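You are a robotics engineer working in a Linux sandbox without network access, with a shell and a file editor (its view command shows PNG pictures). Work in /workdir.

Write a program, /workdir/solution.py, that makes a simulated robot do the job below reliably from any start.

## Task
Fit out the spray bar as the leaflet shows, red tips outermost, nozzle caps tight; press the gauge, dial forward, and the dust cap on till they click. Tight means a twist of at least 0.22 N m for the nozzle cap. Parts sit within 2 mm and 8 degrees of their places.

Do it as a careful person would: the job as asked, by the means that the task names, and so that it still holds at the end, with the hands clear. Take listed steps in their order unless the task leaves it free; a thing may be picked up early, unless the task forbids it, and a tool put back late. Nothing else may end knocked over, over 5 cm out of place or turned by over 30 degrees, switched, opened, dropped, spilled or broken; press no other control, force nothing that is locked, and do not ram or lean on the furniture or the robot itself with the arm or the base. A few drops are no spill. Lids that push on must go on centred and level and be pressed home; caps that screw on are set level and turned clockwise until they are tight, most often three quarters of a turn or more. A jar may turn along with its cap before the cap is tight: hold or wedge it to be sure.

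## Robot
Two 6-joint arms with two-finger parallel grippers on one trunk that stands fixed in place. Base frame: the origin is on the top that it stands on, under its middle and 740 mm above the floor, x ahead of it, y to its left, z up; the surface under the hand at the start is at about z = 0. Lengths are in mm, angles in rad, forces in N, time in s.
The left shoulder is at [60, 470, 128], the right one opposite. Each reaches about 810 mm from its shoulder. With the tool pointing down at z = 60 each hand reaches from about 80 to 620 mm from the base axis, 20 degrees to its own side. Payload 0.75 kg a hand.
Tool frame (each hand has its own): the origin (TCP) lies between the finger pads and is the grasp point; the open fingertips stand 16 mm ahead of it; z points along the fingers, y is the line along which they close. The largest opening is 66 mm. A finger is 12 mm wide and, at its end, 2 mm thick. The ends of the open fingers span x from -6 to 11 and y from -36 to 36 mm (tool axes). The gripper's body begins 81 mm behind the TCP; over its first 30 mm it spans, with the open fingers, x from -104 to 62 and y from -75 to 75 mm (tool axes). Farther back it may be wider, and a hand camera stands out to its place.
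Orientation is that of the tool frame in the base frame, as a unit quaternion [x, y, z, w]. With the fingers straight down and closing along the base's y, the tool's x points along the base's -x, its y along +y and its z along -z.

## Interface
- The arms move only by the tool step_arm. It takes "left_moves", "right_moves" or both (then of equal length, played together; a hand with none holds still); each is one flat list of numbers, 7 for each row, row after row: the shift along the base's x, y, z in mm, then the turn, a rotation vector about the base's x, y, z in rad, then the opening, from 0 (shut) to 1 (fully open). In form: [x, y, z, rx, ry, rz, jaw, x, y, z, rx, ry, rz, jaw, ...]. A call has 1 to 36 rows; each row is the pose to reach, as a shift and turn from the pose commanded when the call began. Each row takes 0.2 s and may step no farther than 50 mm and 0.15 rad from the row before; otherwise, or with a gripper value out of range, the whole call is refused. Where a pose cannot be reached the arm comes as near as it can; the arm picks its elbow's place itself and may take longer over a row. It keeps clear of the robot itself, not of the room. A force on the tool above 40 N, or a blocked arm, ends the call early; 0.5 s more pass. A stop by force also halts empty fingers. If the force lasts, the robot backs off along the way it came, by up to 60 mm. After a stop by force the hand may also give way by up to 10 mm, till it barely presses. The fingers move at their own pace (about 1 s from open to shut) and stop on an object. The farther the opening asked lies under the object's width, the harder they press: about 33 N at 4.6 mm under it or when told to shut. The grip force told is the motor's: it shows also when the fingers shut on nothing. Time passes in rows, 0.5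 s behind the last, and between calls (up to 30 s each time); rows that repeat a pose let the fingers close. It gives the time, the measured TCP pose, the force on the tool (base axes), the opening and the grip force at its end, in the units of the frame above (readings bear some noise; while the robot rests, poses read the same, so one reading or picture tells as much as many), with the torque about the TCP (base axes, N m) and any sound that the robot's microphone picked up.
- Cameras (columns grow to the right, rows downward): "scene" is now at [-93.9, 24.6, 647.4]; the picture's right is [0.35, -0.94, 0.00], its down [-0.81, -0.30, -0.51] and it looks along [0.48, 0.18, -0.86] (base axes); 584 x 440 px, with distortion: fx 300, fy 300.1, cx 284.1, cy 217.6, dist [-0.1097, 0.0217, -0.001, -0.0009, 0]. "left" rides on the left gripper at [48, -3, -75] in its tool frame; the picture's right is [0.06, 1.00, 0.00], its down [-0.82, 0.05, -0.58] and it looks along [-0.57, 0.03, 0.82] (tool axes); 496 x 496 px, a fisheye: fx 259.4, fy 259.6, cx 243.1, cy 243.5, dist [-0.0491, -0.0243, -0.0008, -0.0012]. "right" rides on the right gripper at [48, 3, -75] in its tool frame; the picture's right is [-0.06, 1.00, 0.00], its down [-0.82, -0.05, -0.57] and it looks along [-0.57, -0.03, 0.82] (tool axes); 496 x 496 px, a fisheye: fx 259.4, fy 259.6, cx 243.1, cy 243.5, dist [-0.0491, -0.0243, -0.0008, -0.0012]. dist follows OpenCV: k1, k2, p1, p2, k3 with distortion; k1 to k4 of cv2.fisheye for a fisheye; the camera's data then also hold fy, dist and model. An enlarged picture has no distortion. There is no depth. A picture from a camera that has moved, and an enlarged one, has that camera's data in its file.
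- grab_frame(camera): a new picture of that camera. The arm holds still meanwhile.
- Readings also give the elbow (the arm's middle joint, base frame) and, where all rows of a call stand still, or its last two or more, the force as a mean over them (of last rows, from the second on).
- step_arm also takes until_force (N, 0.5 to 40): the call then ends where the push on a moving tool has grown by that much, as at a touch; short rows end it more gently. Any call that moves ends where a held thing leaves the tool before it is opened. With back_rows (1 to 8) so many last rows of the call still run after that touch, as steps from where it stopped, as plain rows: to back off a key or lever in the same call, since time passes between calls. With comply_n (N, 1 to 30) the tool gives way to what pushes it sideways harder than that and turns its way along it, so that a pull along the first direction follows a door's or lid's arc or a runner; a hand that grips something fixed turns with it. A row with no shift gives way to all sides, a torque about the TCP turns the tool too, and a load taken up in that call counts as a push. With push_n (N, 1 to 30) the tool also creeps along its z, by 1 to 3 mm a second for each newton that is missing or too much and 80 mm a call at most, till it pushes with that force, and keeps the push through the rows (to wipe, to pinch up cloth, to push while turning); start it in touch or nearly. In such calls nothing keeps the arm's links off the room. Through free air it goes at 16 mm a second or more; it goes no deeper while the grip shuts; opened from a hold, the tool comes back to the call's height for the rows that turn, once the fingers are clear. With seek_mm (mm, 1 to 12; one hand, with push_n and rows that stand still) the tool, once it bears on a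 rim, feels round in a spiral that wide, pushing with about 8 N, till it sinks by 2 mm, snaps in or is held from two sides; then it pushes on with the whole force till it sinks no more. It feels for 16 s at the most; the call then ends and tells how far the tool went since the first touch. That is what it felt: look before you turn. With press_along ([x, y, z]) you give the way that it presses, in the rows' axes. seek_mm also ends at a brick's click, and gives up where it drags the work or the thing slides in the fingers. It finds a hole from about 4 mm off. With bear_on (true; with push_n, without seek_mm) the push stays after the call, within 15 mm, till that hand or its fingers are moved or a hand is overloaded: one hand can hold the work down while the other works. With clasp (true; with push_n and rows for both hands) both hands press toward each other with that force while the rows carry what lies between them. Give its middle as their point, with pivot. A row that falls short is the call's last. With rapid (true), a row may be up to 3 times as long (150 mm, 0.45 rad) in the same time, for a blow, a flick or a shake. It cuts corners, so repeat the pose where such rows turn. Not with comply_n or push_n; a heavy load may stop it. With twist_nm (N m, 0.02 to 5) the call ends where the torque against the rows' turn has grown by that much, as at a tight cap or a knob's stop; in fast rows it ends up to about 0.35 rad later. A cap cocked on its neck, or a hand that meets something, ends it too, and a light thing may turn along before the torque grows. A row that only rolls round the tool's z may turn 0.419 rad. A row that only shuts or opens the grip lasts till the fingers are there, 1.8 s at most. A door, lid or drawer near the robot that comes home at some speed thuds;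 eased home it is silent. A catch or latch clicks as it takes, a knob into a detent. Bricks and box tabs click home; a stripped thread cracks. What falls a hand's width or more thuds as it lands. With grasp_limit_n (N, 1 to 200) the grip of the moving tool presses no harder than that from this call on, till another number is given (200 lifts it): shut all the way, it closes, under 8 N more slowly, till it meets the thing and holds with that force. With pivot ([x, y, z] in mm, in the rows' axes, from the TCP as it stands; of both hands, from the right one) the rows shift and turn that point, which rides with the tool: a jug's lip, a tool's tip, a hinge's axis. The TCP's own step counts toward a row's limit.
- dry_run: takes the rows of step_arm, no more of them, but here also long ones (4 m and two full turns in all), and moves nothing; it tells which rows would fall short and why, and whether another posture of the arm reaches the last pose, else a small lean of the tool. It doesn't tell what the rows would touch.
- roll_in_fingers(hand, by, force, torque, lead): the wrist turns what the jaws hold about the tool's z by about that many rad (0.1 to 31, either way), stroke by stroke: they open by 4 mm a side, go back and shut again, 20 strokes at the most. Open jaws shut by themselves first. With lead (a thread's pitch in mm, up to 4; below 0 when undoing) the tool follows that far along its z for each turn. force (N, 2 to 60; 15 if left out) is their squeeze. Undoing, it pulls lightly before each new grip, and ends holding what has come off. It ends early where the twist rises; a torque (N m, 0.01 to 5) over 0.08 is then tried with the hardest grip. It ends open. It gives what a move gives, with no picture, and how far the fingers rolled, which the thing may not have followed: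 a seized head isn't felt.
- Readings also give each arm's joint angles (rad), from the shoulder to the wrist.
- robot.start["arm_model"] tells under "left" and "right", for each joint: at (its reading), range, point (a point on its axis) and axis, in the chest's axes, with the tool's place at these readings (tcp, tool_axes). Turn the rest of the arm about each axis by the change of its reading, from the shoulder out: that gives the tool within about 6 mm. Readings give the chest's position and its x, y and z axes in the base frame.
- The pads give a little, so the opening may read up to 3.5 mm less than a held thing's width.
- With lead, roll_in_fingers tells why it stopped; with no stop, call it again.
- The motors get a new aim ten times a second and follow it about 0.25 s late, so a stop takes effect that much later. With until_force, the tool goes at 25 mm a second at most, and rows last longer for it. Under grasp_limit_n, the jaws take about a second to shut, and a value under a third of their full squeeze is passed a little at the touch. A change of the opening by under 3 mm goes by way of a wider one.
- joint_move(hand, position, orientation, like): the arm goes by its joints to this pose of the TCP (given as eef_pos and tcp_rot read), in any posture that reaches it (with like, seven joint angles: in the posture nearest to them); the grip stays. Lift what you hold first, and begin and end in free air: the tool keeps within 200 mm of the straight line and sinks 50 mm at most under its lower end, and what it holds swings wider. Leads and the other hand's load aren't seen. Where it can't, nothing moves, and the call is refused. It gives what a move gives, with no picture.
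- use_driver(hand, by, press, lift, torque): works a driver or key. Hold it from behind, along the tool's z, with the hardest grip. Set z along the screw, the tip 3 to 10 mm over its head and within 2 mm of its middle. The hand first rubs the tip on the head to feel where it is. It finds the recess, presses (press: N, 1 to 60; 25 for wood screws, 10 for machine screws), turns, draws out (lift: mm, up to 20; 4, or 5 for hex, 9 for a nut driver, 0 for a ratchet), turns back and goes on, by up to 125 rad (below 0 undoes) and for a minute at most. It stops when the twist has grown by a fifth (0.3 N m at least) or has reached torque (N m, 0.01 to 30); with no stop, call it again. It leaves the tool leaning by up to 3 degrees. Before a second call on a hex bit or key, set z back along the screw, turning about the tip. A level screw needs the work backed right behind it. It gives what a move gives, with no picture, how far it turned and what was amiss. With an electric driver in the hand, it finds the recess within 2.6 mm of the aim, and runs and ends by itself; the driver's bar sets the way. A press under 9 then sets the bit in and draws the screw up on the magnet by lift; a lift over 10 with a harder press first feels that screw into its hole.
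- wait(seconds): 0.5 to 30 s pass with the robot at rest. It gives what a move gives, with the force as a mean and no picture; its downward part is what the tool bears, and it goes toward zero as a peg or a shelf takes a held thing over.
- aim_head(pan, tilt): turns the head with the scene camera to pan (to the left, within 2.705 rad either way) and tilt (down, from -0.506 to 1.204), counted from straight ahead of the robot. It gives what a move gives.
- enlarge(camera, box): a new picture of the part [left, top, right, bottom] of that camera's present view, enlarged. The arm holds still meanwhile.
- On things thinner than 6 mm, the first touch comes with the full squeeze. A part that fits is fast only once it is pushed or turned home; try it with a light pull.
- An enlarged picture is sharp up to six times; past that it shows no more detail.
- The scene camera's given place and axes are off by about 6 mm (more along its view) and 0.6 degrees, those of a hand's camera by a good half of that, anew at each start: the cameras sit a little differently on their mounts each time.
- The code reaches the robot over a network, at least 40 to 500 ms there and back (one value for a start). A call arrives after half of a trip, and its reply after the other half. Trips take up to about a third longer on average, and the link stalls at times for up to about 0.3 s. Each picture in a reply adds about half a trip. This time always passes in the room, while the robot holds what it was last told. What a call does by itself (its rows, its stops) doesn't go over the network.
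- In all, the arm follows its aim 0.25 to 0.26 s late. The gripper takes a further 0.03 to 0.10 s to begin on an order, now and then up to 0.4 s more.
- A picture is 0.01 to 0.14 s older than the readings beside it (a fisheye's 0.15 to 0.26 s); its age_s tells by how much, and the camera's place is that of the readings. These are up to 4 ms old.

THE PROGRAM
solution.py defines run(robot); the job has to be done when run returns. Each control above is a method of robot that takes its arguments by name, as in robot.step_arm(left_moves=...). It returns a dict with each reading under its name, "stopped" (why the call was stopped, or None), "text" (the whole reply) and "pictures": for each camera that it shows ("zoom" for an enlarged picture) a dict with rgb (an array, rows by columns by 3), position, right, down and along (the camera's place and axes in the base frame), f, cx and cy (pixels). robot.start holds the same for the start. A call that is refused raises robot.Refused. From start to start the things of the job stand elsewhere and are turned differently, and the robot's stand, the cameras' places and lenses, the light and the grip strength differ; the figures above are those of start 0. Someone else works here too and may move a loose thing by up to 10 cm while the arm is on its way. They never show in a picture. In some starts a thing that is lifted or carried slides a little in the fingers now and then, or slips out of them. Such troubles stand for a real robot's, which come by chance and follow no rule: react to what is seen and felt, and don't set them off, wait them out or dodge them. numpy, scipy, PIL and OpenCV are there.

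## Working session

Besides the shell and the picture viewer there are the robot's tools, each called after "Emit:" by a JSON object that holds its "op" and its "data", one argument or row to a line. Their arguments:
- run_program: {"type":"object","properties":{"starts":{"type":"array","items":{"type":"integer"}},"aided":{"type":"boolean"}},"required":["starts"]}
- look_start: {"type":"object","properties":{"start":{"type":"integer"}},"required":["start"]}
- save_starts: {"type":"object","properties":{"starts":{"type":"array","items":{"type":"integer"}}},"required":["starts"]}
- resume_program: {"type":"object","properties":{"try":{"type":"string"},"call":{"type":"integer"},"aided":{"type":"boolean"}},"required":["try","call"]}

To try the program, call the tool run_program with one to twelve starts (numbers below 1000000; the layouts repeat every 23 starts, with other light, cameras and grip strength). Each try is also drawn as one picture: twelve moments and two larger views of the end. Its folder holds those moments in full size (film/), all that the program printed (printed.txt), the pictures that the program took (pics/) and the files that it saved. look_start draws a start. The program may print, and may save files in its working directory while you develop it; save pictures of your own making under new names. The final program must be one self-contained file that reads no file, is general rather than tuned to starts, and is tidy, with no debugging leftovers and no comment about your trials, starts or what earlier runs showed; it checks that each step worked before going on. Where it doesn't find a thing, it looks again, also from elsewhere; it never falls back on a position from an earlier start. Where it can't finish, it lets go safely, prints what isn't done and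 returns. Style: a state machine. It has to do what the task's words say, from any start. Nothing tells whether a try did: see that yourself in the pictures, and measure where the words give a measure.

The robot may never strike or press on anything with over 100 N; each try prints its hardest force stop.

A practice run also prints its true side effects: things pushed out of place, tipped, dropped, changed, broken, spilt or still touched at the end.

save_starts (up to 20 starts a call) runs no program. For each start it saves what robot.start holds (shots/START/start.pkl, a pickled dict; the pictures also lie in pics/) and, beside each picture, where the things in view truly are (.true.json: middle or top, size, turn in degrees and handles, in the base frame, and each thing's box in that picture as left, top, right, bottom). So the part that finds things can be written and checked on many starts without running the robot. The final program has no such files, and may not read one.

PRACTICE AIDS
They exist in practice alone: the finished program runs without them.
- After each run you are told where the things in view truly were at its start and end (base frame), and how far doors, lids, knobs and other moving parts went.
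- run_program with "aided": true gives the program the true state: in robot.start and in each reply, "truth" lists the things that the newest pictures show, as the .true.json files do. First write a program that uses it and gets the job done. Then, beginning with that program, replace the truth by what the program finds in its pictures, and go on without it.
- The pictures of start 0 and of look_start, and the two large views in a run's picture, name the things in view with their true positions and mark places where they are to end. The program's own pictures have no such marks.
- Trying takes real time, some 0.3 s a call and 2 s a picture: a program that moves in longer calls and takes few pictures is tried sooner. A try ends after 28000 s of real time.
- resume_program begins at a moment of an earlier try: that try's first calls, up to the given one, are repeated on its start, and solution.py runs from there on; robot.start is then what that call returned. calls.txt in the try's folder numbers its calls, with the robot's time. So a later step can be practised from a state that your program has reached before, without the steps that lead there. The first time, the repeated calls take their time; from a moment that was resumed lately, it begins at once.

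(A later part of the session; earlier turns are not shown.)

```bash
cd /workdir && cat src/b_arm.py
```

```text
# ---------------------------------------------------------------- arms

JOINTS = [0, 1, 3, 4, 5, 6]
LEAST_STEP = np.array([5, 12, 5, 0, 0, 10]) / 1000    # a joint is left alone for less than this
FULL_OPENING = 66.0
HAND_LENGTH, ARM_LENGTH = 200.0, 590.0                # wrist to TCP; shoulder to wrist, at most


class Chain:
    """An arm's nominal kinematics."""

    def __init__(self, start, hand):
        model = start["arm_model"][hand]
        chest = Pose(np.transpose(start["chest axes"]), start["chest position"])
        self.zero, self.range = np.array(model["at"])[JOINTS], np.array(model["range"])[JOINTS]
        self.points = chest(model["point"])[JOINTS]
        self.axes = unit(np.array(model["axis"])[JOINTS]) @ chest.R.T
        self.end = chest @ Pose(turn(rotvec(np.transpose(model["tool_axes"]))), model["tcp"])

    def forward(self, q):
        """The tool's pose and its Jacobian."""
        frame, points, axes = Pose(), [], []
        for point, axis, R in zip(self.points, self.axes, turn(self.axes * (q - self.zero)[:, None])):
            points.append(frame(point))
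            axes.append(frame.R @ axis)
            frame = frame @ Pose(R, point - R @ point)
        tool = frame @ self.end
        return tool, np.vstack([np.cross(axes, tool.t - points).T, np.transpose(axes)])

    def inverse(self, pose, q):
        scale = np.array([1, 1, 1, 200, 200, 200])
        for _ in range(60):
            tool, jacobian = self.forward(q)
            miss, slope = scale * tool.to(pose), scale[:, None] * jacobian
            if np.abs(miss).max() < 0.005:
                break
            step = np.linalg.solve(slope.T @ slope + 4 * np.eye(6), slope.T @ miss)
            q = np.clip(q + step * min(1, 0.3 / np.abs(step).max()), *self.range.T)
        return q


class Trouble(Exception):
    """A step did not go as it should."""


class Arm:
    """One arm.  A Kalman filter learns from its pictures how far it truly is from its readings."""

    STEADY = np.r_[[0.03] * 6, 0.015, 0.015, 10, 10, 4, 0.008, 0.008, 0.012]   # joints, sag, base
    PASSING = np.r_[[1.2] * 3, [0.006] * 3]                                    # what changes as it moves

    def __init__(self, robot, hand):
        self.robot, self.hand = robot, hand
        self.chain = Chain(robot.start, hand)
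        self.shoulder = self.chain.points[1]
        self.error, self.doubt = np.zeros(20), np.diag(np.r_[self.STEADY, self.PASSING] ** 2)
        self.reading, self.heard = None, ""
        self.read(robot.start)
        self.aim, self.jaw = self.q, self.opening
        self.lens = robot.start["pictures"][hand]
        self.mount = self.reading.inv @ given_pose(self.lens)
        self.home = downward(self.shoulder * [1, 0.92, 0] + [210, 0, 300])

    def read(self, reply):
        reading = Pose(Rotation.from_quat(reply[self.hand + "_tcp_rot"]).as_matrix(),
                       reply[self.hand + "_eef_pos"])
        way = reading.to(self.reading or reading)
        keep = np.r_[np.ones(14), [0.97 * np.exp(-np.linalg.norm(way / ([150] * 3 + [1] * 3)))] * 6]
        self.error = keep * self.error
        self.doubt = keep * self.doubt * keep[:, None] + np.diag((1 - keep ** 2) * np.r_[self.STEADY, self.PASSING] ** 2)
        self.q = self.chain.inverse(reading, np.array(reply[self.hand + "_joint angles"])[JOINTS])
        self.reply, self.reading, self.opening = reply, reading, reply[self.hand + "_opening"]
        self.heard += str(reply.get("heard", ""))

    # -- where the tool is

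    def _basis(self, q):
        tool, jacobian = self.chain.forward(q)
        sag = jacobian[:, 1:3] * jacobian[2, 1:3] / 400
        return tool, np.c_[jacobian, sag, lever(tool.t - [250, 100, 0]), np.eye(6)]

    @property
    def tool(self):
        tool, basis = self._basis(self.q)
        return tool.moved(*np.split(basis @ self.error, 2))

    @property
    def fingers(self):
        return finger_shape(self.opening), self.tool

    @property
    def torque(self):
        """What resists a clockwise turn of the wrist, N m."""
        return -self.reading.R[:, 2] @ self.reply[self.hand + "_moment"]

    @property
    def wound(self):
        """How far the wrist is turned clockwise from its middle."""
        return self.q[5] * np.sign(self.chain.axes[5] @ self.chain.end.R[:, 2])

    def joints_for(self, pose, q):
        for _ in range(3):
            q = self.chain.inverse(pose.moved(*np.split(-self._basis(q)[1] @ self.error, 2)), q)
        return q

    def learn(self, match, truth, tolerance):
        """Correct the tool's pose, given where a fitted body truly is; return the body's new pose."""
        before = self.tool
        effect = lever(match.pose.t - before.t) @ self._basis(self.q)[1]
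        noise = np.linalg.inv(match.information + np.linalg.inv(spread(100, 1))) + tolerance
        gain = self.doubt @ effect.T @ np.linalg.inv(effect @ self.doubt @ effect.T + noise)
        self.error = self.error + gain @ match.pose.to(truth)
        self.doubt = self.doubt - gain @ effect @ self.doubt
        return self.tool @ before.inv @ match.pose

    def look(self, at=None, span=0.0):
        """The whole picture, or the part within `span` mm of a point, enlarged."""
        camera = self.tool @ self.mount
        if at is None:
            return View(self.robot.grab_frame(camera=self.hand)["pictures"][self.hand], camera)
        box = View(self.lens, camera).box(at, span)
        return View(self.robot.enlarge(camera=self.hand, box=box)["pictures"]["zoom"], camera)

    def past_fingers(self, view):
        """The pixels of a whole picture that the fingers cannot hide."""
        rays = view.rays(view.grid)
        local = rays @ self.tool.R
        return (rays @ view.pose.R[:, 2] > 0.6) & (local[..., 0] > -0.42 * local[..., 2]) & (rays[..., 2] < -0.7)

    # -- what it can reach

    def bearing(self, place):
        return np.arctan2(*(place - self.shoulder)[1::-1])

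    def twist(self, pose):
        return wrap(pose.yaw - self.bearing(pose.t))

    def stretch(self, pose):
        return np.linalg.norm(pose([0, 0, -HAND_LENGTH]) - self.shoulder) / ARM_LENGTH

    def eased(self, pose):
        """The pose, leant back toward the shoulder as far as the arm's length asks."""
        axis = unit(np.cross(pose.t - self.shoulder, UP))
        for _ in range(20):
            if self.stretch(pose) < 0.975:
                break
            pose = pose.moved(by=0.04 * axis)
        return pose

    # -- moving

    def _play(self, q):
        """How far behind its aim friction keeps each joint."""
        reach = np.linalg.norm((self.chain.forward(q)[0].t - self.shoulder)[:2])
        return np.array([1.5, max(13, 0.047 * reach), 7, 1.5, 3.5, 1.5]) / 1000

    def _step(self, rows, **options):
        rows = np.c_[rows, np.full(len(rows), self.jaw / FULL_OPENING)]
        self.read(self.robot.step_arm(**{self.hand + "_moves": rows.ravel().tolist()}, **options))
        if self.reply["stopped"] and "twist_nm" not in options:
            self.aim = self.q
            raise Trouble(f"the {self.hand} arm was stopped: {self.reply['stopped']}")

    def _follow(self, legs):
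        """Play straight legs, each given as its joint aim and its pace (1 is the fastest)."""
        poses = [self.chain.forward(self.aim)[0]]
        for self.aim, pace in legs + legs[-1:]:
            start = poses[-1]
            way = start.to(self.chain.forward(self.aim)[0])
            count = int(max(np.linalg.norm(way[:3]) / 45, np.linalg.norm(way[3:]) / 0.14) / pace) + 1
            poses += [start.moved(*np.split(way * (i + 1) / count, 2)) for i in range(count)]
        for first in range(0, len(poses) - 1, 20):
            self._step([poses[first].to(pose) for pose in poses[first + 1:first + 21]])

    def move(self, *poses, pace=0.3, lead=0.0, least=LEAST_STEP):
        """Go straight through poses.  Where a joint's step is too small to take, the others make up
        for it, so that the point `lead` mm ahead of the TCP still gets to its place."""
        q, legs = self.q, []
        slack = np.clip(self.aim - q, -self._play(q), self._play(q))
        self.aim = q + slack
        for pose in poses:
            goal = self.joints_for(pose, q)
            still = np.abs(goal - q) < least
            slope = np.diag([1, 1, 0.15, 20, 20, 20]) @ lever(lead * pose.R[:, 2]) @ self.chain.forward(goal)[1]
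            goal[~still] += np.linalg.pinv(slope[:, ~still]) @ slope[:, still] @ (goal - q)[still]
            goal[still] = q[still]
            slack = np.where(np.abs(goal - q) > 0.001, np.sign(goal - q) * self._play(goal), slack)
            slack[1] *= not still[1]
            if not legs and np.abs(goal - q).max() > 0.02:
                legs.append((q + slack, 1))
            legs.append((goal + slack, pace))
            q = goal
        self._follow(legs)

    def trim(self, pose, across, along, lead=0.0):
        """Move till the point `lead` mm ahead of the TCP rests this near its place."""
        for _ in range(6):
            miss = pose([0, 0, lead]) - self.tool([0, 0, lead])
            level = abs(miss[2]) < along and np.linalg.norm(self.tool.to(pose)[3:]) < 0.03
            if level and np.hypot(*miss[:2]) < across:
                break
            self.move(pose, lead=lead, least=LEAST_STEP * (1 if level else 0.35))

    def travel(self, pose, height):
        """Rise to `height` at least, and cross over to the pose, or to `height` above it."""
        start = self.tool
        poses = [self.eased(start.raised(height - start.t[2]))] if start.t[2] < height - 12 else []
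        start, end = (Pose(p.R, [*p.t[:2], max(p.t[2], height)]) for p in (start, pose))
        swing = UP * (self.bearing(end.t) + self.twist(end) - self.bearing(start.t) - self.twist(start))
        way = start.to(end.moved(by=-swing))
        count = int(np.linalg.norm(way[:3]) / 180 + abs(swing[2]) / 1.1) + 1
        for share in np.arange(1, count + 1) / count:
            poses.append(self.eased(start.moved(*np.split(way * share, 2)).moved(by=swing * share)))
        self.move(*poses, pace=1.0)

    def press(self, force):
        """Push straight down for a moment."""
        self._step(np.zeros((8, 6)), push_n=force, press_along=[0, 0, -1])
        self.aim = self.q + np.eye(6)[1] * self._play(self.q)

    def relax(self):
        """Aim where the arm is, so that it neither presses nor creeps."""
        self._follow([(self.q, 1)])

    def roll(self, angle, step, **options):
        """Turn the wrist alone, clockwise, by `step` rad a row at most; return how far it went."""
        before, count = self.wound, int(abs(angle) / step) + 1
        axis = self.chain.forward(self.aim)[0].R[:, 2]
        self._step([np.r_[0, 0, 0, axis * angle * (i + 1) / count] for i in range(count)], **options)
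        self.aim = np.r_[self.aim[:5], self.q[5]]
        return self.wound - before

    def grip(self, opening, **options):
        self.jaw = opening
        self._step(np.zeros((1, 6)), **options)
```

```bash
cd /workdir && cat src/c_bench.py
```

```text
# ---------------------------------------------------------------- parts

@dataclass(eq=False)
class Kind:
    name: str
    shape: list
    paint: str
    area: tuple             # least and most that it shows of its paint, mm^2
    height: float
    radius: float
    grip: float             # height of the pads on it
    width: float            # between the pads
    aim: float              # height of its foot that the hand makes for,
    entered: float          # below which it is in its place,
    seat: float             # and when it is home
    tilts: tuple = (0, np.pi / 2, np.pi)    # at which it can rest on the table
    steady: float = 0.26    # it settles at one of those from this far off
    rest: float = 0.0       # height of its foot where it is stocked
    squeeze: float = 40.0
    off_axis: float = 2.5   # from the wrist's axis toward the middle of the pads
    yaws: tuple = (0,)      # from which a fit of its outline has to start
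    fallen: list = None     # its shape when it is not upright, if more of it shows then

    @property
    def opening(self):
        return min(self.width + 18, FULL_OPENING)

    def resting(self, R, place):
        """Its pose on the table with these axes, its middle over the place."""
        lowest = min((solid.corners @ R[2]).min() for solid in self.shape)
        return Pose(R, [*(place - R[:, 2] * self.height / 2)[:2], -lowest])


ALL_ROUND = np.arange(14) * np.pi / 7
BLUE_STRAINER = Kind("strainer", STRAINER, "blue", (60, 600), 21.8, 9.4, 21.3, 18.8, 61, 64, 52.3,
                     tilts=(0, 1.41, np.pi), rest=4.0, squeeze=15, fallen=FALLEN_STRAINER)
RED_TIP, YELLOW_TIP = (Kind(paint + " tip", tip_shape(paint), paint, (70, 520), 18.45, 9.4, 13.3, 12.9,
                            72.5, 75.6, 74.3, tilts=(0, 1.83), steady=0.42, squeeze=15)
                       for paint in ("red", "yellow"))
NOZZLE_CAP = Kind("nozzle cap", CAP, "black", (260, 1800), 17.4, 17.4, 8.0, 34.0, 67.5, 71, 64.8,
                  off_axis=0, yaws=(0, 0.17, 0.35))
PRESSURE_GAUGE = Kind("gauge", GAUGE, "steel", (500, 3600), 75.0, 27.0, 46.0, 50.0, 63, 68, 60,
                      tilts=(0, 1.59, -1.59), steady=0.11, yaws=ALL_ROUND)
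ORANGE_CAP = Kind("dust cap", DUST_CAP, "orange", (250, 1300), 17.7, 13.9, 9.0, 27.8, 63, 68, 60)
KINDS = [BLUE_STRAINER, RED_TIP, YELLOW_TIP, NOZZLE_CAP, PRESSURE_GAUGE, ORANGE_CAP]


@dataclass(eq=False)
class Part:
    kind: Kind
    pose: Pose
    studied: bool = False   # from near by, so that its tilt and heading are known

    @property
    def middle(self):
        return self.pose(UP * self.kind.height / 2)

    @property
    def standing(self):
        return self.pose.lean < 0.7

    @property
    def lying(self):
        return 0.7 <= self.pose.lean < 2.4

    @property
    def oriented(self):
        """Whether the fingers can close on it along its own y alone."""
        return self.lying or (self.studied and self.kind is PRESSURE_GAUGE)

    @property
    def body(self):
        return (not self.standing and self.kind.fallen) or self.kind.shape, self.pose

    @property
    def hold(self):
        """The point on its axis where the pads take it."""
        kind = self.kind
        return self.pose(UP * (kind.grip if self.standing or self.lying else min(kind.grip, kind.height - 8)))

    def overlaps(self, other):
        return np.hypot(*(self.middle - other.middle)[:2]) < self.kind.radius + other.kind.radius - 5

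    def grasp(self, yaw, lean):
        """The tool's pose on it."""
        pads = downward(self.hold, yaw + self.oriented * self.pose.yaw, lean)
        return pads.moved(UP * (1 if self.lying else 5 * abs(np.sin(lean))) - pads.R @ [self.kind.off_axis, 0, 12])

    def stances(self):
        """The part in each way that it may rest at its place."""
        kind = self.kind
        for tilt in kind.tilts:
            for yaw in ALL_ROUND if abs(np.sin(tilt)) > 0.5 else kind.yaws:
                pose = kind.resting(turn(UP * yaw) @ turn([0, tilt, 0]), self.middle)
                yield Part(kind, pose.raised(0 if tilt else kind.rest))


def recognise(view, part, blockers):
    """The best match in a view, of all the ways that a part may rest near its place."""
    best, most = Match(part.pose), 0
    for stance in part.stances():
        match = fit([view], *stance.body, spread((12, 12, 4), 0.02, 0.3), blockers, 24 + 0.6 * part.kind.radius,
                    (20, 10, 5, 3) if stance.lying else (10, 5, 3))
        score = match.score * (1.1 if stance.standing else 1)
        if score > most and abs(match.pose.t[2] - stance.pose.t[2]) < 11:
            best, most = match, score
    return best


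# ---------------------------------------------------------------- the bench

# log(green / red) and log(blue / green) of each paint, against those of the table's wood
HUES = {"wood": (0, 0), "rack": (-0.2, -0.36), "red": (-0.95, -0.05), "orange": (-0.57, -0.62),
        "yellow": (-0.07, -1.0), "blue": (0.52, 0.9), "steel": (0.2, 0.34)}
WORK_AREA = np.array([[-100, -550], [620, 740]])


def find_bar(view):
    """The bar's pose, from its two green clamps; None if it is not in the view."""
    green = (likeness(view.rgb, "green") > 0.35).astype(np.uint8)
    _, _, stats, centres = cv2.connectedComponentsWithStats(green)
    for a, b in combinations(view.on_level(centres[1 + np.argsort(-stats[1:, 4])[:4]], 38), 2):
        if abs(np.linalg.norm(a - b) - 144) < 18:
            guess = upright((a + b) / 2 - 38 * UP, wrap(np.arctan2(b[0] - a[0], a[1] - b[1]), np.pi))
            match = fit([view], BAR, guess, spread(8, 0.012, 0.05), radius=20, reaches=(4, 3, 2))
            if match.share > 0.5:
                return match.pose
    return None


def paint_map(view, table):
    """The name of the paint at each pixel, and its brightness against the table's."""
    logs = np.log(cv2.GaussianBlur(view.rgb, (0, 0), 0.5) + 3)
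    logs -= np.median(logs[table], 0)
    hues = np.diff(logs, axis=-1)[:, :, None] - np.array(list(HUES.values()))
    paints = np.array(list(HUES))[np.argmin((hues ** 2).sum(-1), -1)]
    paints[(logs.max(-1) < -0.45) & (logs[..., 0] < -0.85) & np.isin(paints, ["wood", "steel"])] = "black"
    return paints, logs[..., 1]


def blobs(mask):
    """The mask's connected parts, the largest first."""
    _, labels, stats, _ = cv2.connectedComponentsWithStats(mask.astype(np.uint8))
    return [labels == i for i in 1 + np.argsort(-stats[1:, 4]) if stats[i, 4] > 5]


def morph(mask, operation, radius):
    disc = cv2.getStructuringElement(cv2.MORPH_ELLIPSE, (2 * radius + 1,) * 2)
    return cv2.morphologyEx(mask.astype(np.uint8), operation, disc) > 0


def blob_place(view, paints, blob, kind):
    """Where a part of this kind stands, if the blob has its size and lies on the table."""
    pixels = view.grid[blob]
    middle = pixels.mean(0)
    place = view.on_level(middle, min(kind.rest + kind.grip, 35))
    scale = np.linalg.norm(place - view.pose.t) * np.linalg.norm(view.rays(middle + 0.707) - view.rays(middle))
    around = paints[morph(blob, cv2.MORPH_DILATE, int(5 / scale) + 2) & ~blob]
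    sized = kind.area[0] < len(pixels) * scale ** 2 < kind.area[1]
    compact = np.linalg.eigvalsh(np.cov(pixels.T))[1] < 0.4 * len(pixels)
    on_table = np.isin(around, ["wood", "rack"]).mean() > 0.2
    return np.r_[place[:2], kind.rest] if sized and compact and on_table else None


def hand_points(opening):
    """Points all over the gripper, in the tool's frame."""
    points = [[x, side * min(y, 75), 16 - back] for back in (0, 8, 18, 30, 42, 55, 70, 85) for side in (1, -1)
              for x in (-2 - 0.35 * back, 8 + 0.17 * back) for y in (opening / 2, opening / 2 + 2 + back / 2)]
    points += [[x, y, -81] for x in np.linspace(-104, 62, 7) for y in np.linspace(-75, 75, 6)]
    return np.r_[points, lathe([(18, -60)], (48, 0, 0), 6), lathe([(60, -160), (60, -230)], sides=10)]


class Bench:
    """What is known of the table: the bar, the loose parts, and what the hands must keep clear of."""

    def __init__(self, robot, shoulders):
        self.robot, self.shoulders = robot, shoulders
        self.bar, self.camera, self.loose, self.fitted = None, None, [], []
        self.leaflet, self.rack = np.array([[0, 0, 1000.0]]), np.zeros((0, 2))

    @property
    def bodies(self):
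        return [(BAR, self.bar)] + [part.body for part in self.fitted]

    def _scene(self, pose=None):
        return View(self.robot.grab_frame(camera="scene")["pictures"]["scene"], pose)

    def aim(self, pan, tilt):
        """Turn the scene camera and fix its pose by the bar; False if it does not see the bar."""
        self.robot.aim_head(pan=pan, tilt=tilt)
        view = self._scene()
        seen = find_bar(view)
        if seen is None:
            return False
        zoom = View(self.robot.enlarge(camera="scene", box=view.box(seen(40 * UP), 260))["pictures"]["zoom"])
        seen = fit([zoom], BAR, seen, spread(8, 0.012, 0.05), reaches=(6, 4, 3)).pose
        self.bar = self.bar or upright(seen.t * [1, 1, 0], seen.yaw)
        self.camera = self.bar @ seen.inv @ view.pose
        return True

    def survey(self):
        """Take stock with the scene camera; return its view."""
        view = self._scene(self.camera)
        self._find_furniture(view)
        self.loose = self.parts_in(view)
        return view

    def _table(self, view):
        """Where each pixel meets the table, and which of them show the work area."""
        places = view.on_level(view.grid, 0)[..., :2]
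        table = ((places > WORK_AREA[0]) & (places < WORK_AREA[1])).all(-1)
        return places, table & (np.linalg.norm(places, axis=-1) > 52) & ~view.mask(self.bodies, 1)

    def _find_furniture(self, view):
        places, table = self._table(view)
        paints, light = paint_map(view, table)
        white = morph(morph((paints == "steel") & (light > 0), cv2.MORPH_CLOSE, 4), cv2.MORPH_OPEN, 16)
        sheets = [blob for blob in blobs(white) if (blob & table).sum() > 50]
        if sheets:
            sheet = morph(sheets[0], cv2.MORPH_DILATE, 1) & (np.linalg.norm(places, axis=-1) < 2500)
            self.leaflet = ConvexHull(places[sheet]).equations
        racks = blobs(table & (paints == "rack"))
        if racks:
            self.rack = np.unique((view.on_level(view.grid[racks[0]], 10)[:, :2] / 8).round(), axis=0) * 8

    def _before_leaflet(self, places):
        return (places[..., :2] @ self.leaflet[:, :2].T + self.leaflet[:, 2]).max(-1)

    def parts_in(self, view, unhidden=True, sought=None):
        """What looks like a loose part in a view.  For a sought part, a paler hue will do."""
        places, table = self._table(view)
        table &= unhidden
        paints = np.where(table, paint_map(view, table)[0], "")
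        steel = paints == "steel"
        if sought in (BLUE_STRAINER, NOZZLE_CAP):
            paints[steel | (paints == "black")] = sought.paint
        paints[self._before_leaflet(places) < 4] = ""
        found = []
        for kind in KINDS:
            for blob in blobs(paints == kind.paint):
                place = blob_place(view, paints, blob, kind)
                if place is None:
                    continue
                part = Part(kind, upright(place))
                behind = place + 8 * unit((place - view.pose.t) * [1, 1, 0])
                if kind is YELLOW_TIP and sum(view.shows(steel, behind + z * UP) for z in (45, 55, 65)) > 1:
                    part = Part(PRESSURE_GAUGE, upright(behind))     # brass socket under a steel case
                if not any(other.kind is part.kind and part.overlaps(other) for other in found):
                    found.append(part)
        return found

    def clearance(self, points, without):
        """How far the points keep from all on the table but one part, also on their way down."""
        posts = [[*self.bar([0, y, 0])[:2], 20, 52] for y in np.linspace(-205, 205, 28)]
        posts += [[*self.bar([0, y, 0])[:2], 17, RIM] for y in (*PORTS, GAUGE_NIPPLE, DUST_NIPPLE)]
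        posts += [[*self.bar([x, y, 0])[:2], r, top] for y in (72, -72)
                  for x, r, top in ((0, 25, 52), (28, 19, 6), (-28, 19, 6))]
        posts += [[*place, 6, 14] for place in self.rack] + [[0, 0, 50, 20], [-5, 0, 32, 700]]
        posts += [[*place[:2], r, top] for place in self.shoulders for r, top in ((108, 20), (60, 190))]
        posts += [[*part.middle[:2], part.kind.radius, part.middle[2] + part.kind.height / 2]
                  for part in self.loose + self.fitted if not part.overlaps(without)]
        posts = np.array(posts)
        gaps = np.maximum(np.linalg.norm(points[..., None, :2] - posts[:, :2], axis=-1) - posts[:, 2],
                          points[..., None, 2] - posts[:, 3] + 3)
        return np.minimum(gaps.min(-1), 0.88 * self._before_leaflet(points) + 0.42 * points[..., 2]).min(-1)
```

```bash
cd /workdir && cat src/d_job.py
```

```text
# ---------------------------------------------------------------- the job

HOVER = 83.0            # height of a part's foot as it is lined up over its place
YAWS = np.arange(24) * np.pi / 12
LEANS = (0.0, 0.26, 0.52)
TIGHT = 0.42            # N m as read; the wrist's friction is a small part of it
MOST_TROUBLES = 10      # in one step


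@dataclass
class Step:
    kind: Kind
    y: float            # its place along the bar
    troubles: int = 0


def leaflet_steps():
    steps = []
    for y, tip in zip(PORTS, (RED_TIP, YELLOW_TIP, YELLOW_TIP, RED_TIP)):
        steps += [Step(BLUE_STRAINER, y), Step(tip, y)]
    steps += [Step(NOZZLE_CAP, y) for y in PORTS]
    return steps + [Step(PRESSURE_GAUGE, GAUGE_NIPPLE), Step(ORANGE_CAP, DUST_NIPPLE)]


@dataclass
class Grasp:
    merit: float
    arm: Arm
    part: Part
    pose: Pose
    lean: float


def off_centre(pose):
    return np.hypot(*pose.t[:2])


class Job:
    """The state machine: each state is a method that returns the next one."""

    def __init__(self, robot):
        self.arms = [Arm(robot, hand) for hand in ("left", "right")]
        self.bench = Bench(robot, [arm.shoulder for arm in self.arms])
        self.steps = leaflet_steps()
        self.arm, self.plan = self.arms[0], None
        self.held = None        # the part's pose in the tool's frame
        self.missed = []        # parts that were not found where they seemed to be

    def run(self):
        state = self.begin
        while state:
            note("STATE", state.__name__, self.kind.name if self.steps else "")  # dev
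            try:
                state = state()
            except Trouble as trouble:
                print(f"{self.kind.name}: {trouble}")
                note("TROUBLE", trouble)  # dev
                self.steps[0].troubles += 1
                state = self.recover if self.steps[0].troubles < MOST_TROUBLES + 3 else None

    @property
    def kind(self):
        return self.steps[0].kind

    def place(self, height):
        """The pose of the present step's part over its place."""
        return self.bench.bar @ upright([0, self.steps[0].y, height])

    @property
    def fitter(self):
        """The arm that serves the present step's place."""
        return min(self.arms, key=lambda arm: np.linalg.norm(self.place(0).t - arm.shoulder))

    @property
    def ceiling(self):
        """The TCP's height on its way."""
        return max([150] + [part.pose.t[2] + part.kind.height + 38 for part in self.bench.fitted])

    # -- planning

    def best_grasp(self, arm, part, leans=None):
        kind, gauge = part.kind, part.kind is PRESSURE_GAUGE
        options = [(part.pose @ kind.grasp(yaw, lean), lean)
                   for lean in leans or LEANS[gauge:] for yaw in (YAWS[:1] if gauge else YAWS)]
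        hand = hand_points(kind.opening)
        gaps = self.bench.clearance(np.array([pose(hand) for pose, _ in options]), part)
        grasps = []
        for (pose, lean), gap in zip(options, gaps):
            twist, stretch = abs(arm.twist(pose)), arm.stretch(pose.raised(30))
            merit = min(gap, 14) - 22 * lean - twist - 100 * (twist > 2.7) - 600 * max(stretch - 0.95, 0)
            grasps.append(Grasp(merit, arm, part, pose, lean))
        return max(grasps, key=lambda grasp: grasp.merit)

    def is_direct(self, grasp):
        """Whether the part can go to its place in this grasp."""
        return grasp.arm is self.fitter and (grasp.lean == 0 or self.kind is PRESSURE_GAUGE)

    def free_spot(self):
        """A clear place on the table that both the holding and the fitting arm reach."""
        spots = np.array([[x, y, 0.0] for x in range(130, 330, 10) for y in range(-400, 400, 10)])
        reach = np.max([np.linalg.norm((spots - arm.shoulder)[:, :2], axis=1) for arm in (self.arm, self.fitter)], 0)
        room = self.bench.clearance(spots[:, None], self.plan.part)
        way = np.linalg.norm(spots - self.plan.part.pose.t, axis=1)
        return spots[np.argmax(np.minimum(room, 70) - np.maximum(reach - 510, 0) - 0.02 * way)]

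    def carrying(self, goal, yaw):
        """The tool's pose that has the held part upright at the goal, with the tool at this yaw."""
        pose = goal @ self.held.inv
        if self.kind is not PRESSURE_GAUGE:
            pose = goal.moved(by=UP * wrap(yaw - pose.yaw)) @ self.held.inv
        return pose

    def over_place(self, height):
        return self.carrying(self.place(height), self.bench.bar.yaw)

    # -- measuring

    def sight_bar(self, view, blockers=(), doubt=spread(4, 0.02), radius=8, reaches=(14, 8, 5, 3)):
        """Correct the arm's pose by the bar in a view, and the view's pose with it."""
        arm, bar = self.arm, self.bench.bar
        match = fit([view], BAR, bar, doubt, [arm.fingers, *blockers, *self.bench.bodies[1:]], radius, reaches)
        note("bar", match.pose([0, self.steps[0].y, RIM]) - self.place(RIM).t, np.degrees(bar.to(match.pose)[3:]), match.share, match.count)  # dev
        if match.share < 0.27 or match.count < 40:
            raise Trouble("the hand's camera does not find the bar")
        arm.learn(match, bar, spread(0.1, 0.002))
        view.pose = arm.tool @ arm.mount

    def sight_part(self, span, radius):
        """Find the planned part anew with the hand's camera."""
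        part, kind = self.plan.part, self.kind
        view = self.arm.look(part.middle, span)
        match = max((fit([view], kind.shape, part.pose.moved(by=yaw * UP), spread((8, 8, 4), 0.02, 0.3),
                         [self.arm.fingers, *self.bench.bodies], radius) for yaw in kind.yaws),
                    key=lambda match: match.count * match.share)
        note("part", match.pose.t, match.pose.t - part.pose.t, np.degrees([match.pose.lean, match.pose.yaw]), match.share, match.count)  # dev
        if match.share < 0.6 or match.count < 30:
            self.missed.append(part)
            raise Trouble("it is not where it seemed to be")
        part.pose = upright(match.pose.t, match.pose.yaw if len(kind.yaws) > 1 else 0)

    def sight_held(self, view):
        """Measure how the part sits in the fingers."""
        tool = self.arm.tool
        axes = np.kron(np.eye(2), tool.R)
        doubt = axes @ np.diag([2.5, 1.5, 2.5, 0.03, 0.1, 0.1]) ** 2 @ axes.T
        for radius, reaches in ((0, (4, 3)), (5, (16, 8, 5, 3))):
            match = fit([view], self.kind.shape, tool @ self.held, doubt, [self.arm.fingers], radius, reaches)
            if match.share > 0.62:
                break
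        note("held", (tool.inv @ match.pose).t, np.degrees(rotvec((tool.inv @ match.pose).R @ self.held.R.T)), match.share, match.count)  # dev
        if match.share < 0.5 or match.count < 30:
            raise Trouble("it is not seen in the fingers")
        self.held = tool.inv @ match.pose

    def sight_both(self):
        """Measure the held part and the bar in one picture; return the part's pose on its place."""
        arm, kind = self.arm, self.kind
        view = arm.look(Part(kind, arm.tool @ self.held).middle / 2 + self.place(60).t / 2, 48 + kind.height / 3)
        self.sight_held(view)
        self.sight_bar(view, [(kind.shape, arm.tool @ self.held)])
        offset = self.place(0).inv @ arm.tool @ self.held
        note("offset", offset.t, np.degrees(rotvec(offset.R)))  # dev
        return offset

    # -- states

    def begin(self):
        for arm in self.arms:
            arm.jaw = 46
            arm.travel(arm.home, 300)
        if not any(self.bench.aim(pan, 0.95) for pan in (0.15, 0.4, -0.1)):
            raise Trouble("the spray bar is not to be seen")
        return self.calibrate

    def calibrate(self):
        """Find each hand camera's seat by the fingers, and each arm's errors by the bar."""
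        bar = self.bench.bar
        for self.arm, y in zip(self.arms, (100, -150)):
            arm = self.arm
            arm.travel(downward(bar([0, y, 175]), bar.yaw), 175)
            view = arm.look(arm.tool([3, 0, 6]), 40)
            match = max((fit([view], *arm.fingers, spread(4, 0.006), radius=radius, reaches=(2 * radius, 12, 6, 3))
                         for radius in (6, 10)), key=lambda match: match.share)
            note("fingers", (arm.tool.inv @ match.pose).t, match.share)  # dev
            if match.share < 0.6:
                raise Trouble("a hand's camera does not find its fingers")
            arm.mount = match.pose.inv @ view.pose
            self.sight_bar(arm.look(), doubt=spread(20, 0.07), radius=40)
            self.sight_bar(arm.look(bar([0, y, 50]), 110))
            arm.travel(arm.home, self.ceiling)
        self.arm = None
        return self.choose

    def choose(self):
        """Take stock, and choose the part, the arm and the grasp for the present step."""
        self.bench.survey()
        grasps = [self.best_grasp(arm, part) for part in self.bench.loose if part.kind is self.kind
                  for arm in self.arms]
        if not grasps:
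            raise Trouble("none is to be seen")
        self.plan = max(grasps, key=lambda grasp: grasp.merit + 8 * self.is_direct(grasp) - 20 * sum(
            apart(grasp.part.pose, part.pose) < 20 for part in self.missed if part.kind is self.kind))
        self.arm = self.plan.arm
        note("plan", self.arm.hand, self.plan.part.pose.t, self.plan.merit, self.plan.lean, np.degrees(self.plan.pose.yaw))  # dev
        return self.inspect

    def inspect(self):
        """Look at the part from above; at the gauge, from before its dial."""
        arm, pose = self.arm, self.plan.pose
        arm.jaw = self.kind.opening
        arm.travel(pose.moved(50 * pose.R[:, 0] * (self.kind is PRESSURE_GAUGE)), self.ceiling)
        self.sight_part(60, 22)
        self.plan = self.best_grasp(arm, self.plan.part)
        if np.linalg.norm(arm.tool.to(self.plan.pose)[3:]) > 0.3 or apart(arm.tool, self.plan.pose) > 25:
            arm.travel(self.plan.pose, self.ceiling)
        return self.grasp

    def grasp(self):
        arm, kind, part, pose = self.arm, self.kind, self.plan.part, self.plan.pose
        arm.move(pose.raised(kind.height - kind.grip + 20), pace=0.7)
        before = part.pose
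        self.sight_part(max(35, 0.7 * kind.height), 8)
        pose = part.pose @ before.inv @ pose if kind is PRESSURE_GAUGE else pose.moved(part.pose.t - before.t)
        if apart(arm.tool, pose) > 3:
            arm.trim(pose.raised(kind.height - kind.grip + 12), 2, 5)
        arm.trim(pose, 1.3, 1.8, 12)
        note("grasp miss", arm.tool.to(pose))  # dev
        held = arm.tool.inv @ part.pose
        arm.grip(0, grasp_limit_n=kind.squeeze)
        note("opening", arm.opening, arm.reply[arm.hand + "_grip_force"])  # dev
        if not kind.width - 4 < arm.opening < kind.width + 2.5:
            raise Trouble("the fingers missed it")
        self.held = held.moved([0, -held([0, 0, kind.grip])[1], 0])
        arm.move(arm.tool.raised(30))
        return self.offer if self.is_direct(self.plan) else self.ferry

    def ferry(self):
        """Stand the part where the fitting arm can take it from straight above."""
        arm, part = self.arm, self.plan.part
        part.pose = goal = upright(self.free_spot())
        yaw = self.best_grasp(arm, part, [self.plan.lean]).pose.yaw
        note("ferry to", goal.t, np.degrees(yaw))  # dev
        arm.travel(self.carrying(goal, yaw), self.ceiling)
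        self.sight_held(arm.look(Part(self.kind, arm.tool @ self.held).middle, 45))
        arm.move(self.carrying(goal.raised(25), yaw), pace=0.7)
        arm.trim(self.carrying(goal.raised(10), yaw), 4, 3)
        arm.move(self.carrying(goal.raised(-3), yaw), pace=0.15)
        note("set down at", (arm.tool @ self.held).t)  # dev
        self.let_go()
        return self.withdraw

    def let_go(self):
        self.held = None
        self.arm.grip(self.kind.opening)
        self.arm.move(self.arm.tool.raised(25))

    def withdraw(self):
        self.arm.travel(self.arm.home, self.ceiling)
        return self.choose if self.steps and self.steps[0].troubles < MOST_TROUBLES else self.finish

    def offer(self):
        """Bring the part over its place."""
        self.arm.travel(self.over_place(HOVER + 28), self.ceiling)
        self.sight_both()
        return self.insert

    def insert(self):
        """Line the part up and lower it, till it is seen to be in its place."""
        arm, kind = self.arm, self.kind
        arm.heard = ""
        for _ in range(5):
            lead = self.held.t[2]
            for _ in range(3):
                arm.trim(self.over_place(HOVER), 0.8, 3, lead)
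                offset = self.sight_both()
                if off_centre(offset) < 1.1 and offset.lean < 0.05:
                    break
            arm.move(self.over_place(kind.aim), pace=0.15, lead=lead)
            offset = self.sight_both()
            if offset.t[2] > kind.entered and off_centre(offset) < 1.3:
                arm.press(3)
                offset = self.sight_both()
            if offset.t[2] < kind.entered and off_centre(offset) < 2.5:
                return {NOZZLE_CAP: self.screw, PRESSURE_GAUGE: self.click, ORANGE_CAP: self.click}.get(kind, self.check)
            note("RETRY")  # dev
            arm.move(arm.tool.raised(HOVER - offset.t[2]))
        raise Trouble("it does not go into its place")

    def screw(self):
        """Turn the cap stroke by stroke till it is tight."""
        arm, kind = self.arm, self.kind
        self.held = None
        for _ in range(10):
            turned = arm.roll(min(2.4 - arm.wound, 4.9), 0.14, twist_nm=0.15)
            note("stroke", turned, arm.torque, arm.opening, self.place(0).inv(arm.tool([0, 0, 12])))  # dev
            for _ in range(8 if arm.reply["stopped"] else 0):
                arm.roll(0.05, 0.14)
                note("torque", arm.torque, arm.opening)  # dev
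                if arm.torque > TIGHT:
                    return self.check
            arm.grip(kind.opening)
            arm.roll(-2.4 - arm.wound, 0.4)
            self.sight_bar(arm.look(self.place(60).t, 55), [(CAP, self.place(67))])
            arm.trim(downward(self.place(84).t, arm.tool.yaw), 1.5, 2.5, 12)
            arm.relax()
            arm.grip(0)
            if not kind.width - 4 < arm.opening < kind.width + 2.5:
                raise Trouble("the fingers missed it")
        raise Trouble("it does not come tight")

    def click(self):
        """Press the part on, harder and harder, till it clicks."""
        arm = self.arm
        for force in (8, 13, 18, 24):
            if "snap" in arm.heard or "click" in arm.heard:
                return self.check
            arm.press(force)
            note("pressed", force, arm.heard, (self.place(0).inv @ arm.tool @ self.held).t)  # dev
        return self.check

    def check(self):
        """Let go, and see that the part is home."""
        arm, kind = self.arm, self.kind
        arm.relax()
        self.let_go()
        aside = 50 if kind is PRESSURE_GAUGE else -20
        arm.move(Pose(arm.tool.R, self.place(kind.seat + kind.height + 42).t + aside * arm.tool.R[:, 0]), pace=0.7)
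        part = Part(kind, self.place(kind.seat))
        view = arm.look(part.middle, 48 + kind.height / 3)
        self.sight_bar(view, [part.body])
        match = max((fit([view], kind.shape, part.pose.moved(by=yaw * UP), spread((2, 2, 4), 0.05, 0.3), [arm.fingers], 4)
                     for yaw in kind.yaws[:3]), key=lambda match: match.count * match.share)
        note("check", (part.pose.inv @ match.pose).t, np.degrees([match.pose.lean, match.pose.yaw]), match.share, match.count)  # dev
        self.bench.fitted.append(part)
        self.steps.pop(0)
        return self.withdraw

    def recover(self):
        """Put down what is held, and begin the step again."""
        arm = self.arm
        if arm is None:
            return self.choose if self.steps[0].troubles < MOST_TROUBLES else self.finish
        if self.plan is None:
            return self.begin
        if self.held and arm.opening > self.kind.width - 4:
            arm.move(arm.tool.raised(30))
            return self.ferry
        self.let_go()
        return self.withdraw

    def finish(self):
        for step in self.steps:
            print(f"Not done: {step.kind.name}, {step.y:+.0f} mm along the bar")


def run(robot):
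    Job(robot).run()
```

```bash
cd /workdir && cat dev/build.sh dev/logger.py dev/x3.py dev/x4.py dev/util.py dev/fv.py dev/sum.py
```

```text
#!/bin/bash
# usage: build.sh [extra.py ...]   -> solution.py with dev logger
cd /workdir
python3 - "$@" <<'P'
import sys,glob
parts=[open(f).read() for f in sorted(glob.glob('src/*.py'))]+[open(f).read() for f in sys.argv[1:]]
s='\n\n'.join(parts)+open('dev/logger.py').read()
compile(s,'solution.py','exec')
open('solution.py','w').write(s)
P


# ---- dev only
import pickle as _pickle, traceback as _tb
np.set_printoptions(precision=2, suppress=True, linewidth=200)
_G = {'f': None, 'log': None, 'fits': [], 'clock': 0}
def note(*a):
    if _G['f']:
        print('%3d %5.0f' % (len(_G['log']) - 1, _G['clock']), *['%.2f' % x if isinstance(x, float) else x for x in a], file=_G['f']); _G['f'].flush()
def _name(solids):
    if solids is BAR: return 'BAR'
    for k in KINDS:
        if solids is k.shape: return k.name
    return 2 * (solids[0].corners[0, 1] + 0.1)
_fit = fit
def fit(views, solids, guess, prior, blockers=(), radius=0.0, reaches=(10, 5, 3)):
    m = _fit(views, solids, guess, prior, blockers, radius, reaches)
    P = lambda p: (p.R, p.t)
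    if _G['log']: _G['fits'].append(dict(call=max(i for i, l in enumerate(_G['log']) if l[0] in ('enlarge', 'grab_frame')), view=P(views[0].pose), solids=_name(solids), guess=P(guess), prior=prior,
        blockers=[(_name(s), P(p)) for s, p in blockers], radius=radius, reaches=reaches, pose=P(m.pose), share=m.share, count=m.count))
    return m
class _Log:
    def __init__(s, robot):
        s._r, s.start, s.Refused, s.log = robot, robot.start, robot.Refused, [('start', {}, robot.start)]
    def __getattr__(s, name):
        def call(**kw):
            try: r = getattr(s._r, name)(**kw)
            except s.Refused as e:
                s.log.append((name, kw, str(e))); note('REFUSED', name, e); raise
            s.log.append((name, kw, r)); _G['clock'] = r.get('clock', _G['clock'])
            if r.get('stopped'): note('STOPPED', r['stopped'])
            return r
        return call
_init = Arm.__init__
def _arm_init(s, robot, hand):
    _init(s, robot, hand)
    if 'live' in robot.start: s.read(robot.start['live']); s.jaw = s.opening; s.aim = s.q
Arm.__init__ = _arm_init
_run = run
def run(robot):
    if 'REPLAY' in globals():
        old = _pickle.load(open('/workdir/runs/%s/log.pkl' % REPLAY[0], 'rb'))
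        class _Again:
            start = old[0][2]; Refused = robot.Refused; i = 0
            def __getattr__(s, n, r=robot):
                if s.i >= REPLAY[1]: return getattr(r, n)
                def call(**kw):
                    s.i += 1; assert old[s.i][0] == n, (s.i, n, old[s.i][0]); return old[s.i][2]
                return call
        robot = _Again()
    elif 'arm_model' not in robot.start or not robot.start['pictures'].get('left'):
        first = _pickle.load(open('/workdir/runs/%s/log.pkl' % RESUMED, 'rb'))[0][2]
        class _Shim:
            start = dict(first, live=robot.start); Refused = robot.Refused
            def __getattr__(s, n, r=robot): return getattr(r, n)
        robot = _Shim()
    g = _Log(robot); _G['log'] = g.log; _G['f'] = open('dev.txt', 'w')
    try: _run(g)
    except Exception: note(_tb.format_exc()); raise
    finally:
        _pickle.dump(g.log, open('log.pkl', 'wb')); _pickle.dump(_G['fits'], open('fits.pkl', 'wb')); _G['f'].close()
def leaflet_steps():
    return [Step(k, y) for k, y in ((BLUE_STRAINER, 108), (RED_TIP, 108), (YELLOW_TIP, 108), (NOZZLE_CAP, 108), (ORANGE_CAP, -176), (PRESSURE_GAUGE, 176))]

def _drop(self):
    arm, kind = self.arm, self.kind
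    rng = np.random.default_rng(int(arm.tool.t[0] * 1000))
    spots = np.array([[x, y, 0.0] for x in range(130, 460, 10) for y in range(-400, 600, 10)])
    reach = np.linalg.norm((spots - arm.shoulder)[:, :2], axis=1)
    room = self.bench.clearance(spots[:, None], self.plan.part)
    spot = spots[np.argmax(np.minimum(room, 110) - np.maximum(reach - 420, 0) - np.maximum(250 - reach, 0))]
    pose = downward(spot + 150 * UP, arm.bearing(spot)).moved(by=rng.normal(size=3) * [0.2, 0.2, 0])
    arm.travel(pose, 160)
    arm.jaw = kind.opening
    try:
        arm.move(pose.moved(np.r_[rng.normal(size=2) * 30, 10]), pace=0.5)
    except Trouble:
        pass
    note('DROP', spot, arm.heard); arm.heard = ''
    self.held = None
    arm.travel(arm.home, 200)
    r = arm.robot.grab_frame(camera='scene')
    name = {'strainer': 'blue strainer', 'red tip': 'red cone tip', 'yellow tip': 'yellow cone tip', 'gauge': 'pressure gauge', 'dust cap': 'orange dust cap'}.get(kind.name, kind.name)
    ts = [t for t in r['truth'] if t['name'] == name]
    if ts:
        t = min(ts, key=lambda t: np.linalg.norm(np.array(t['centre']) - spot))
        c = np.array(t['centre'], float)
        note('LANDED', kind.name, c - spot, t)
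        a = min(self.arms, key=lambda a: np.linalg.norm(a.shoulder - c))
        if np.linalg.norm(a.shoulder - c) < 560 and c[2] > 0:
            a.jaw = kind.opening
            a.travel(downward(c, a.bearing(c)), 150)
            v = a.look(c, 60)
            fit([v], kind.shape, upright(c), spread(1, 1), [a.fingers], 0, (3,))
            note('PIC', kind.name, c)
            a.travel(a.home, 150)
    self.steps.pop(0)
    return self.choose if self.steps else None
Job.offer = Job.ferry = _drop
def _choose(self):
    self.bench.survey()
    part = [p for p in self.bench.loose if p.kind is ORANGE_CAP][0]
    for arm in self.arms[:1]:
        for lean in (0, 0.26, 0.52):
            for yaw in YAWS[::2]:
                pose = part.pose @ part.kind.grasp(yaw, lean)
                up = pose.raised(130)
                start = arm.chain.forward(arm.aim)[0]
                rows = [np.r_[start.to(p), 0.7] for p in (up, pose)]
                t0 = _G['clock']
                r = arm.robot.dry_run(**{arm.hand + '_moves': np.ravel(rows).tolist()})
                gap = self.bench.clearance(pose(hand_points(46)), part)
                note(lean, np.degrees(yaw), np.degrees(arm.twist(pose)), float(gap), {k: v for k, v in r.items() if k not in ('pictures', 'truth')} if yaw == 0 and lean == 0 else r['text'].replace('\n', ' | '))
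Job.choose = _choose
Job.calibrate = lambda self: self.choose
import sys,os,json,glob,pickle,time
import numpy as np,cv2
from PIL import Image
np.set_printoptions(precision=2,suppress=True,linewidth=200)
def source(): return '\n\n'.join(open(f).read() for f in sorted(glob.glob('/workdir/src/*.py')))
def note(*a): pass
exec(compile(source(),'src','exec'),globals())
def loadpic(path):
    p=json.load(open(path[:-4]+'.json')); p['rgb']=np.array(Image.open(path).convert('RGB')); return p
def draw(view,bodies,scale=1.0,blockers=()):
    im=cv2.resize(view.rgb,None,fx=scale,fy=scale,interpolation=cv2.INTER_AREA if scale<1 else cv2.INTER_CUBIC).clip(0,255).astype(np.uint8)
    for solids,pose in bodies:
        for p in outline(view,solids,pose,blockers,3./scale)[1]:
            q=((p+.5)*scale).astype(int); im[q[1],q[0]]=(255,0,255); im[q[1],min(q[0]+1,im.shape[1]-1)]=(0,255,255)
    return im
def tile(ims,cols,out='/tmp/m.png'):
    h=max(i.shape[0] for i in ims);w=max(i.shape[1] for i in ims);rows=(len(ims)+cols-1)//cols
    W=np.zeros((h*rows,w*cols,3),np.uint8)
    for k,i in enumerate(ims): W[(k//cols)*h:(k//cols)*h+i.shape[0],(k%cols)*w:(k%cols)*w+i.shape[1]]=i
    cv2.imwrite(out,W[...,::-1])
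from util import *
def solids_of(n):
    if n=='BAR': return BAR
    if isinstance(n,str): return [k.shape for k in KINDS if k.name==n][0]
    return finger_shape(n)
class Run:
    def __init__(s,d):
        d=d if os.path.isdir(d) else '/workdir/runs/'+d
        s.L=pickle.load(open(d+'/log.pkl','rb')); s.F=pickle.load(open(d+'/fits.pkl','rb'))
    def pic(s,c): return list(s.L[c][2]['pictures'].values())[0] if s.L[c][0]=='enlarge' else s.L[c][2]['pictures'][s.L[c][1]['camera']]
    def fits(s,c): return [f for f in s.F if f['call']==c]
    def args(s,f): return dict(views=[View(s.pic(f['call']),Pose(*f['view']))],solids=solids_of(f['solids']),guess=Pose(*f['guess']),prior=f['prior'],blockers=[(solids_of(n),Pose(*p)) for n,p in f['blockers']],radius=f['radius'],reaches=f['reaches'])
    def image(s,c,scale=1.,over=True):
        im=cv2.resize(s.pic(c)['rgb'],None,fx=scale,fy=scale,interpolation=cv2.INTER_AREA if scale<1 else cv2.INTER_CUBIC).copy()
        best={}
        for f in s.fits(c):
            if f['solids'] not in best or f['share']*f['count']>best[f['solids']]['share']*best[f['solids']]['count']: best[f['solids']]=f
        for f in best.values() if over else []:
            a=s.args(f)
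            for p in outline(a['views'][0],a['solids'],Pose(*f['pose']),a['blockers'],4./scale)[1]:
                q=((p+.5)*scale).astype(int); im[q[1],q[0]]=(255,0,255); im[q[1],min(q[0]+1,im.shape[1]-1)]=(0,255,255)
        cv2.putText(im,str(c),(4,16),0,.5,(255,255,255),1)
        return im
if __name__=='__main__':
    ims=[];scale=float(os.environ.get('S',1));R=None
    for a in sys.argv[1:]:
        if 'start' in a: R=Run(a)
        else: ims.append(R.image(int(a.rstrip('n')),scale,not a.endswith('n')))
    tile(ims,int(os.environ.get('C',3)))
import sys,re,glob
# one line per pick
for d in sys.argv[1:]:
    print(d)
    row=''
    for l in open(d+'/dev.txt'):
        w=l.split()
        if len(w)<3: continue
        nums=re.findall(r'-?\d+\.\d*',l[10:]); f=[float(x) for x in nums]
        if w[2]=='STATE' and w[3]=='choose':
            if row: print(row)
            row='%4s %4s %-4s'%(w[0],w[1],w[4][:4]); first=True; n=0
        elif w[2]=='plan': row+=' %s m%.0f l%.1f y%.0f'%(w[3][0],f[3],f[4],f[5])
        elif w[2]=='part': row+=' z%.1f(%.2f)'%(f[2],f[8])
        elif w[2]=='grasp' : row+=' miss%.1f'%f[2]
        elif w[2]=='opening': row+=' o%.1f'%f[0]
        elif w[2]=='held' and first: row+=' h%.1f,%.1f'%(f[0],f[2]); first=False
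        elif w[2]=='ferry': row+=' FERRY'
        elif w[2]=='offset' and f[2]<95: row+=' |%.1f@%.1f'%((f[0]**2+f[1]**2)**.5,f[2])
        elif w[2]=='stroke': row+=' s%.1f'%f[0]
        elif w[2]=='torque': row+=' t%.2f'%f[0]
        elif w[2]=='pressed': row+=' p'+w[3]+w[4][:4]
        elif w[2]=='check': row+=' CHK %.1f@%.1f l%.0f(%.2f)'%((f[0]**2+f[1]**2)**.5,f[2],f[3],f[5])
        elif w[2]=='RETRY': row+=' RETRY'
        elif w[2]=='TROUBLE': row+=' !!'+' '.join(w[3:])[:60]
    print(row)
```

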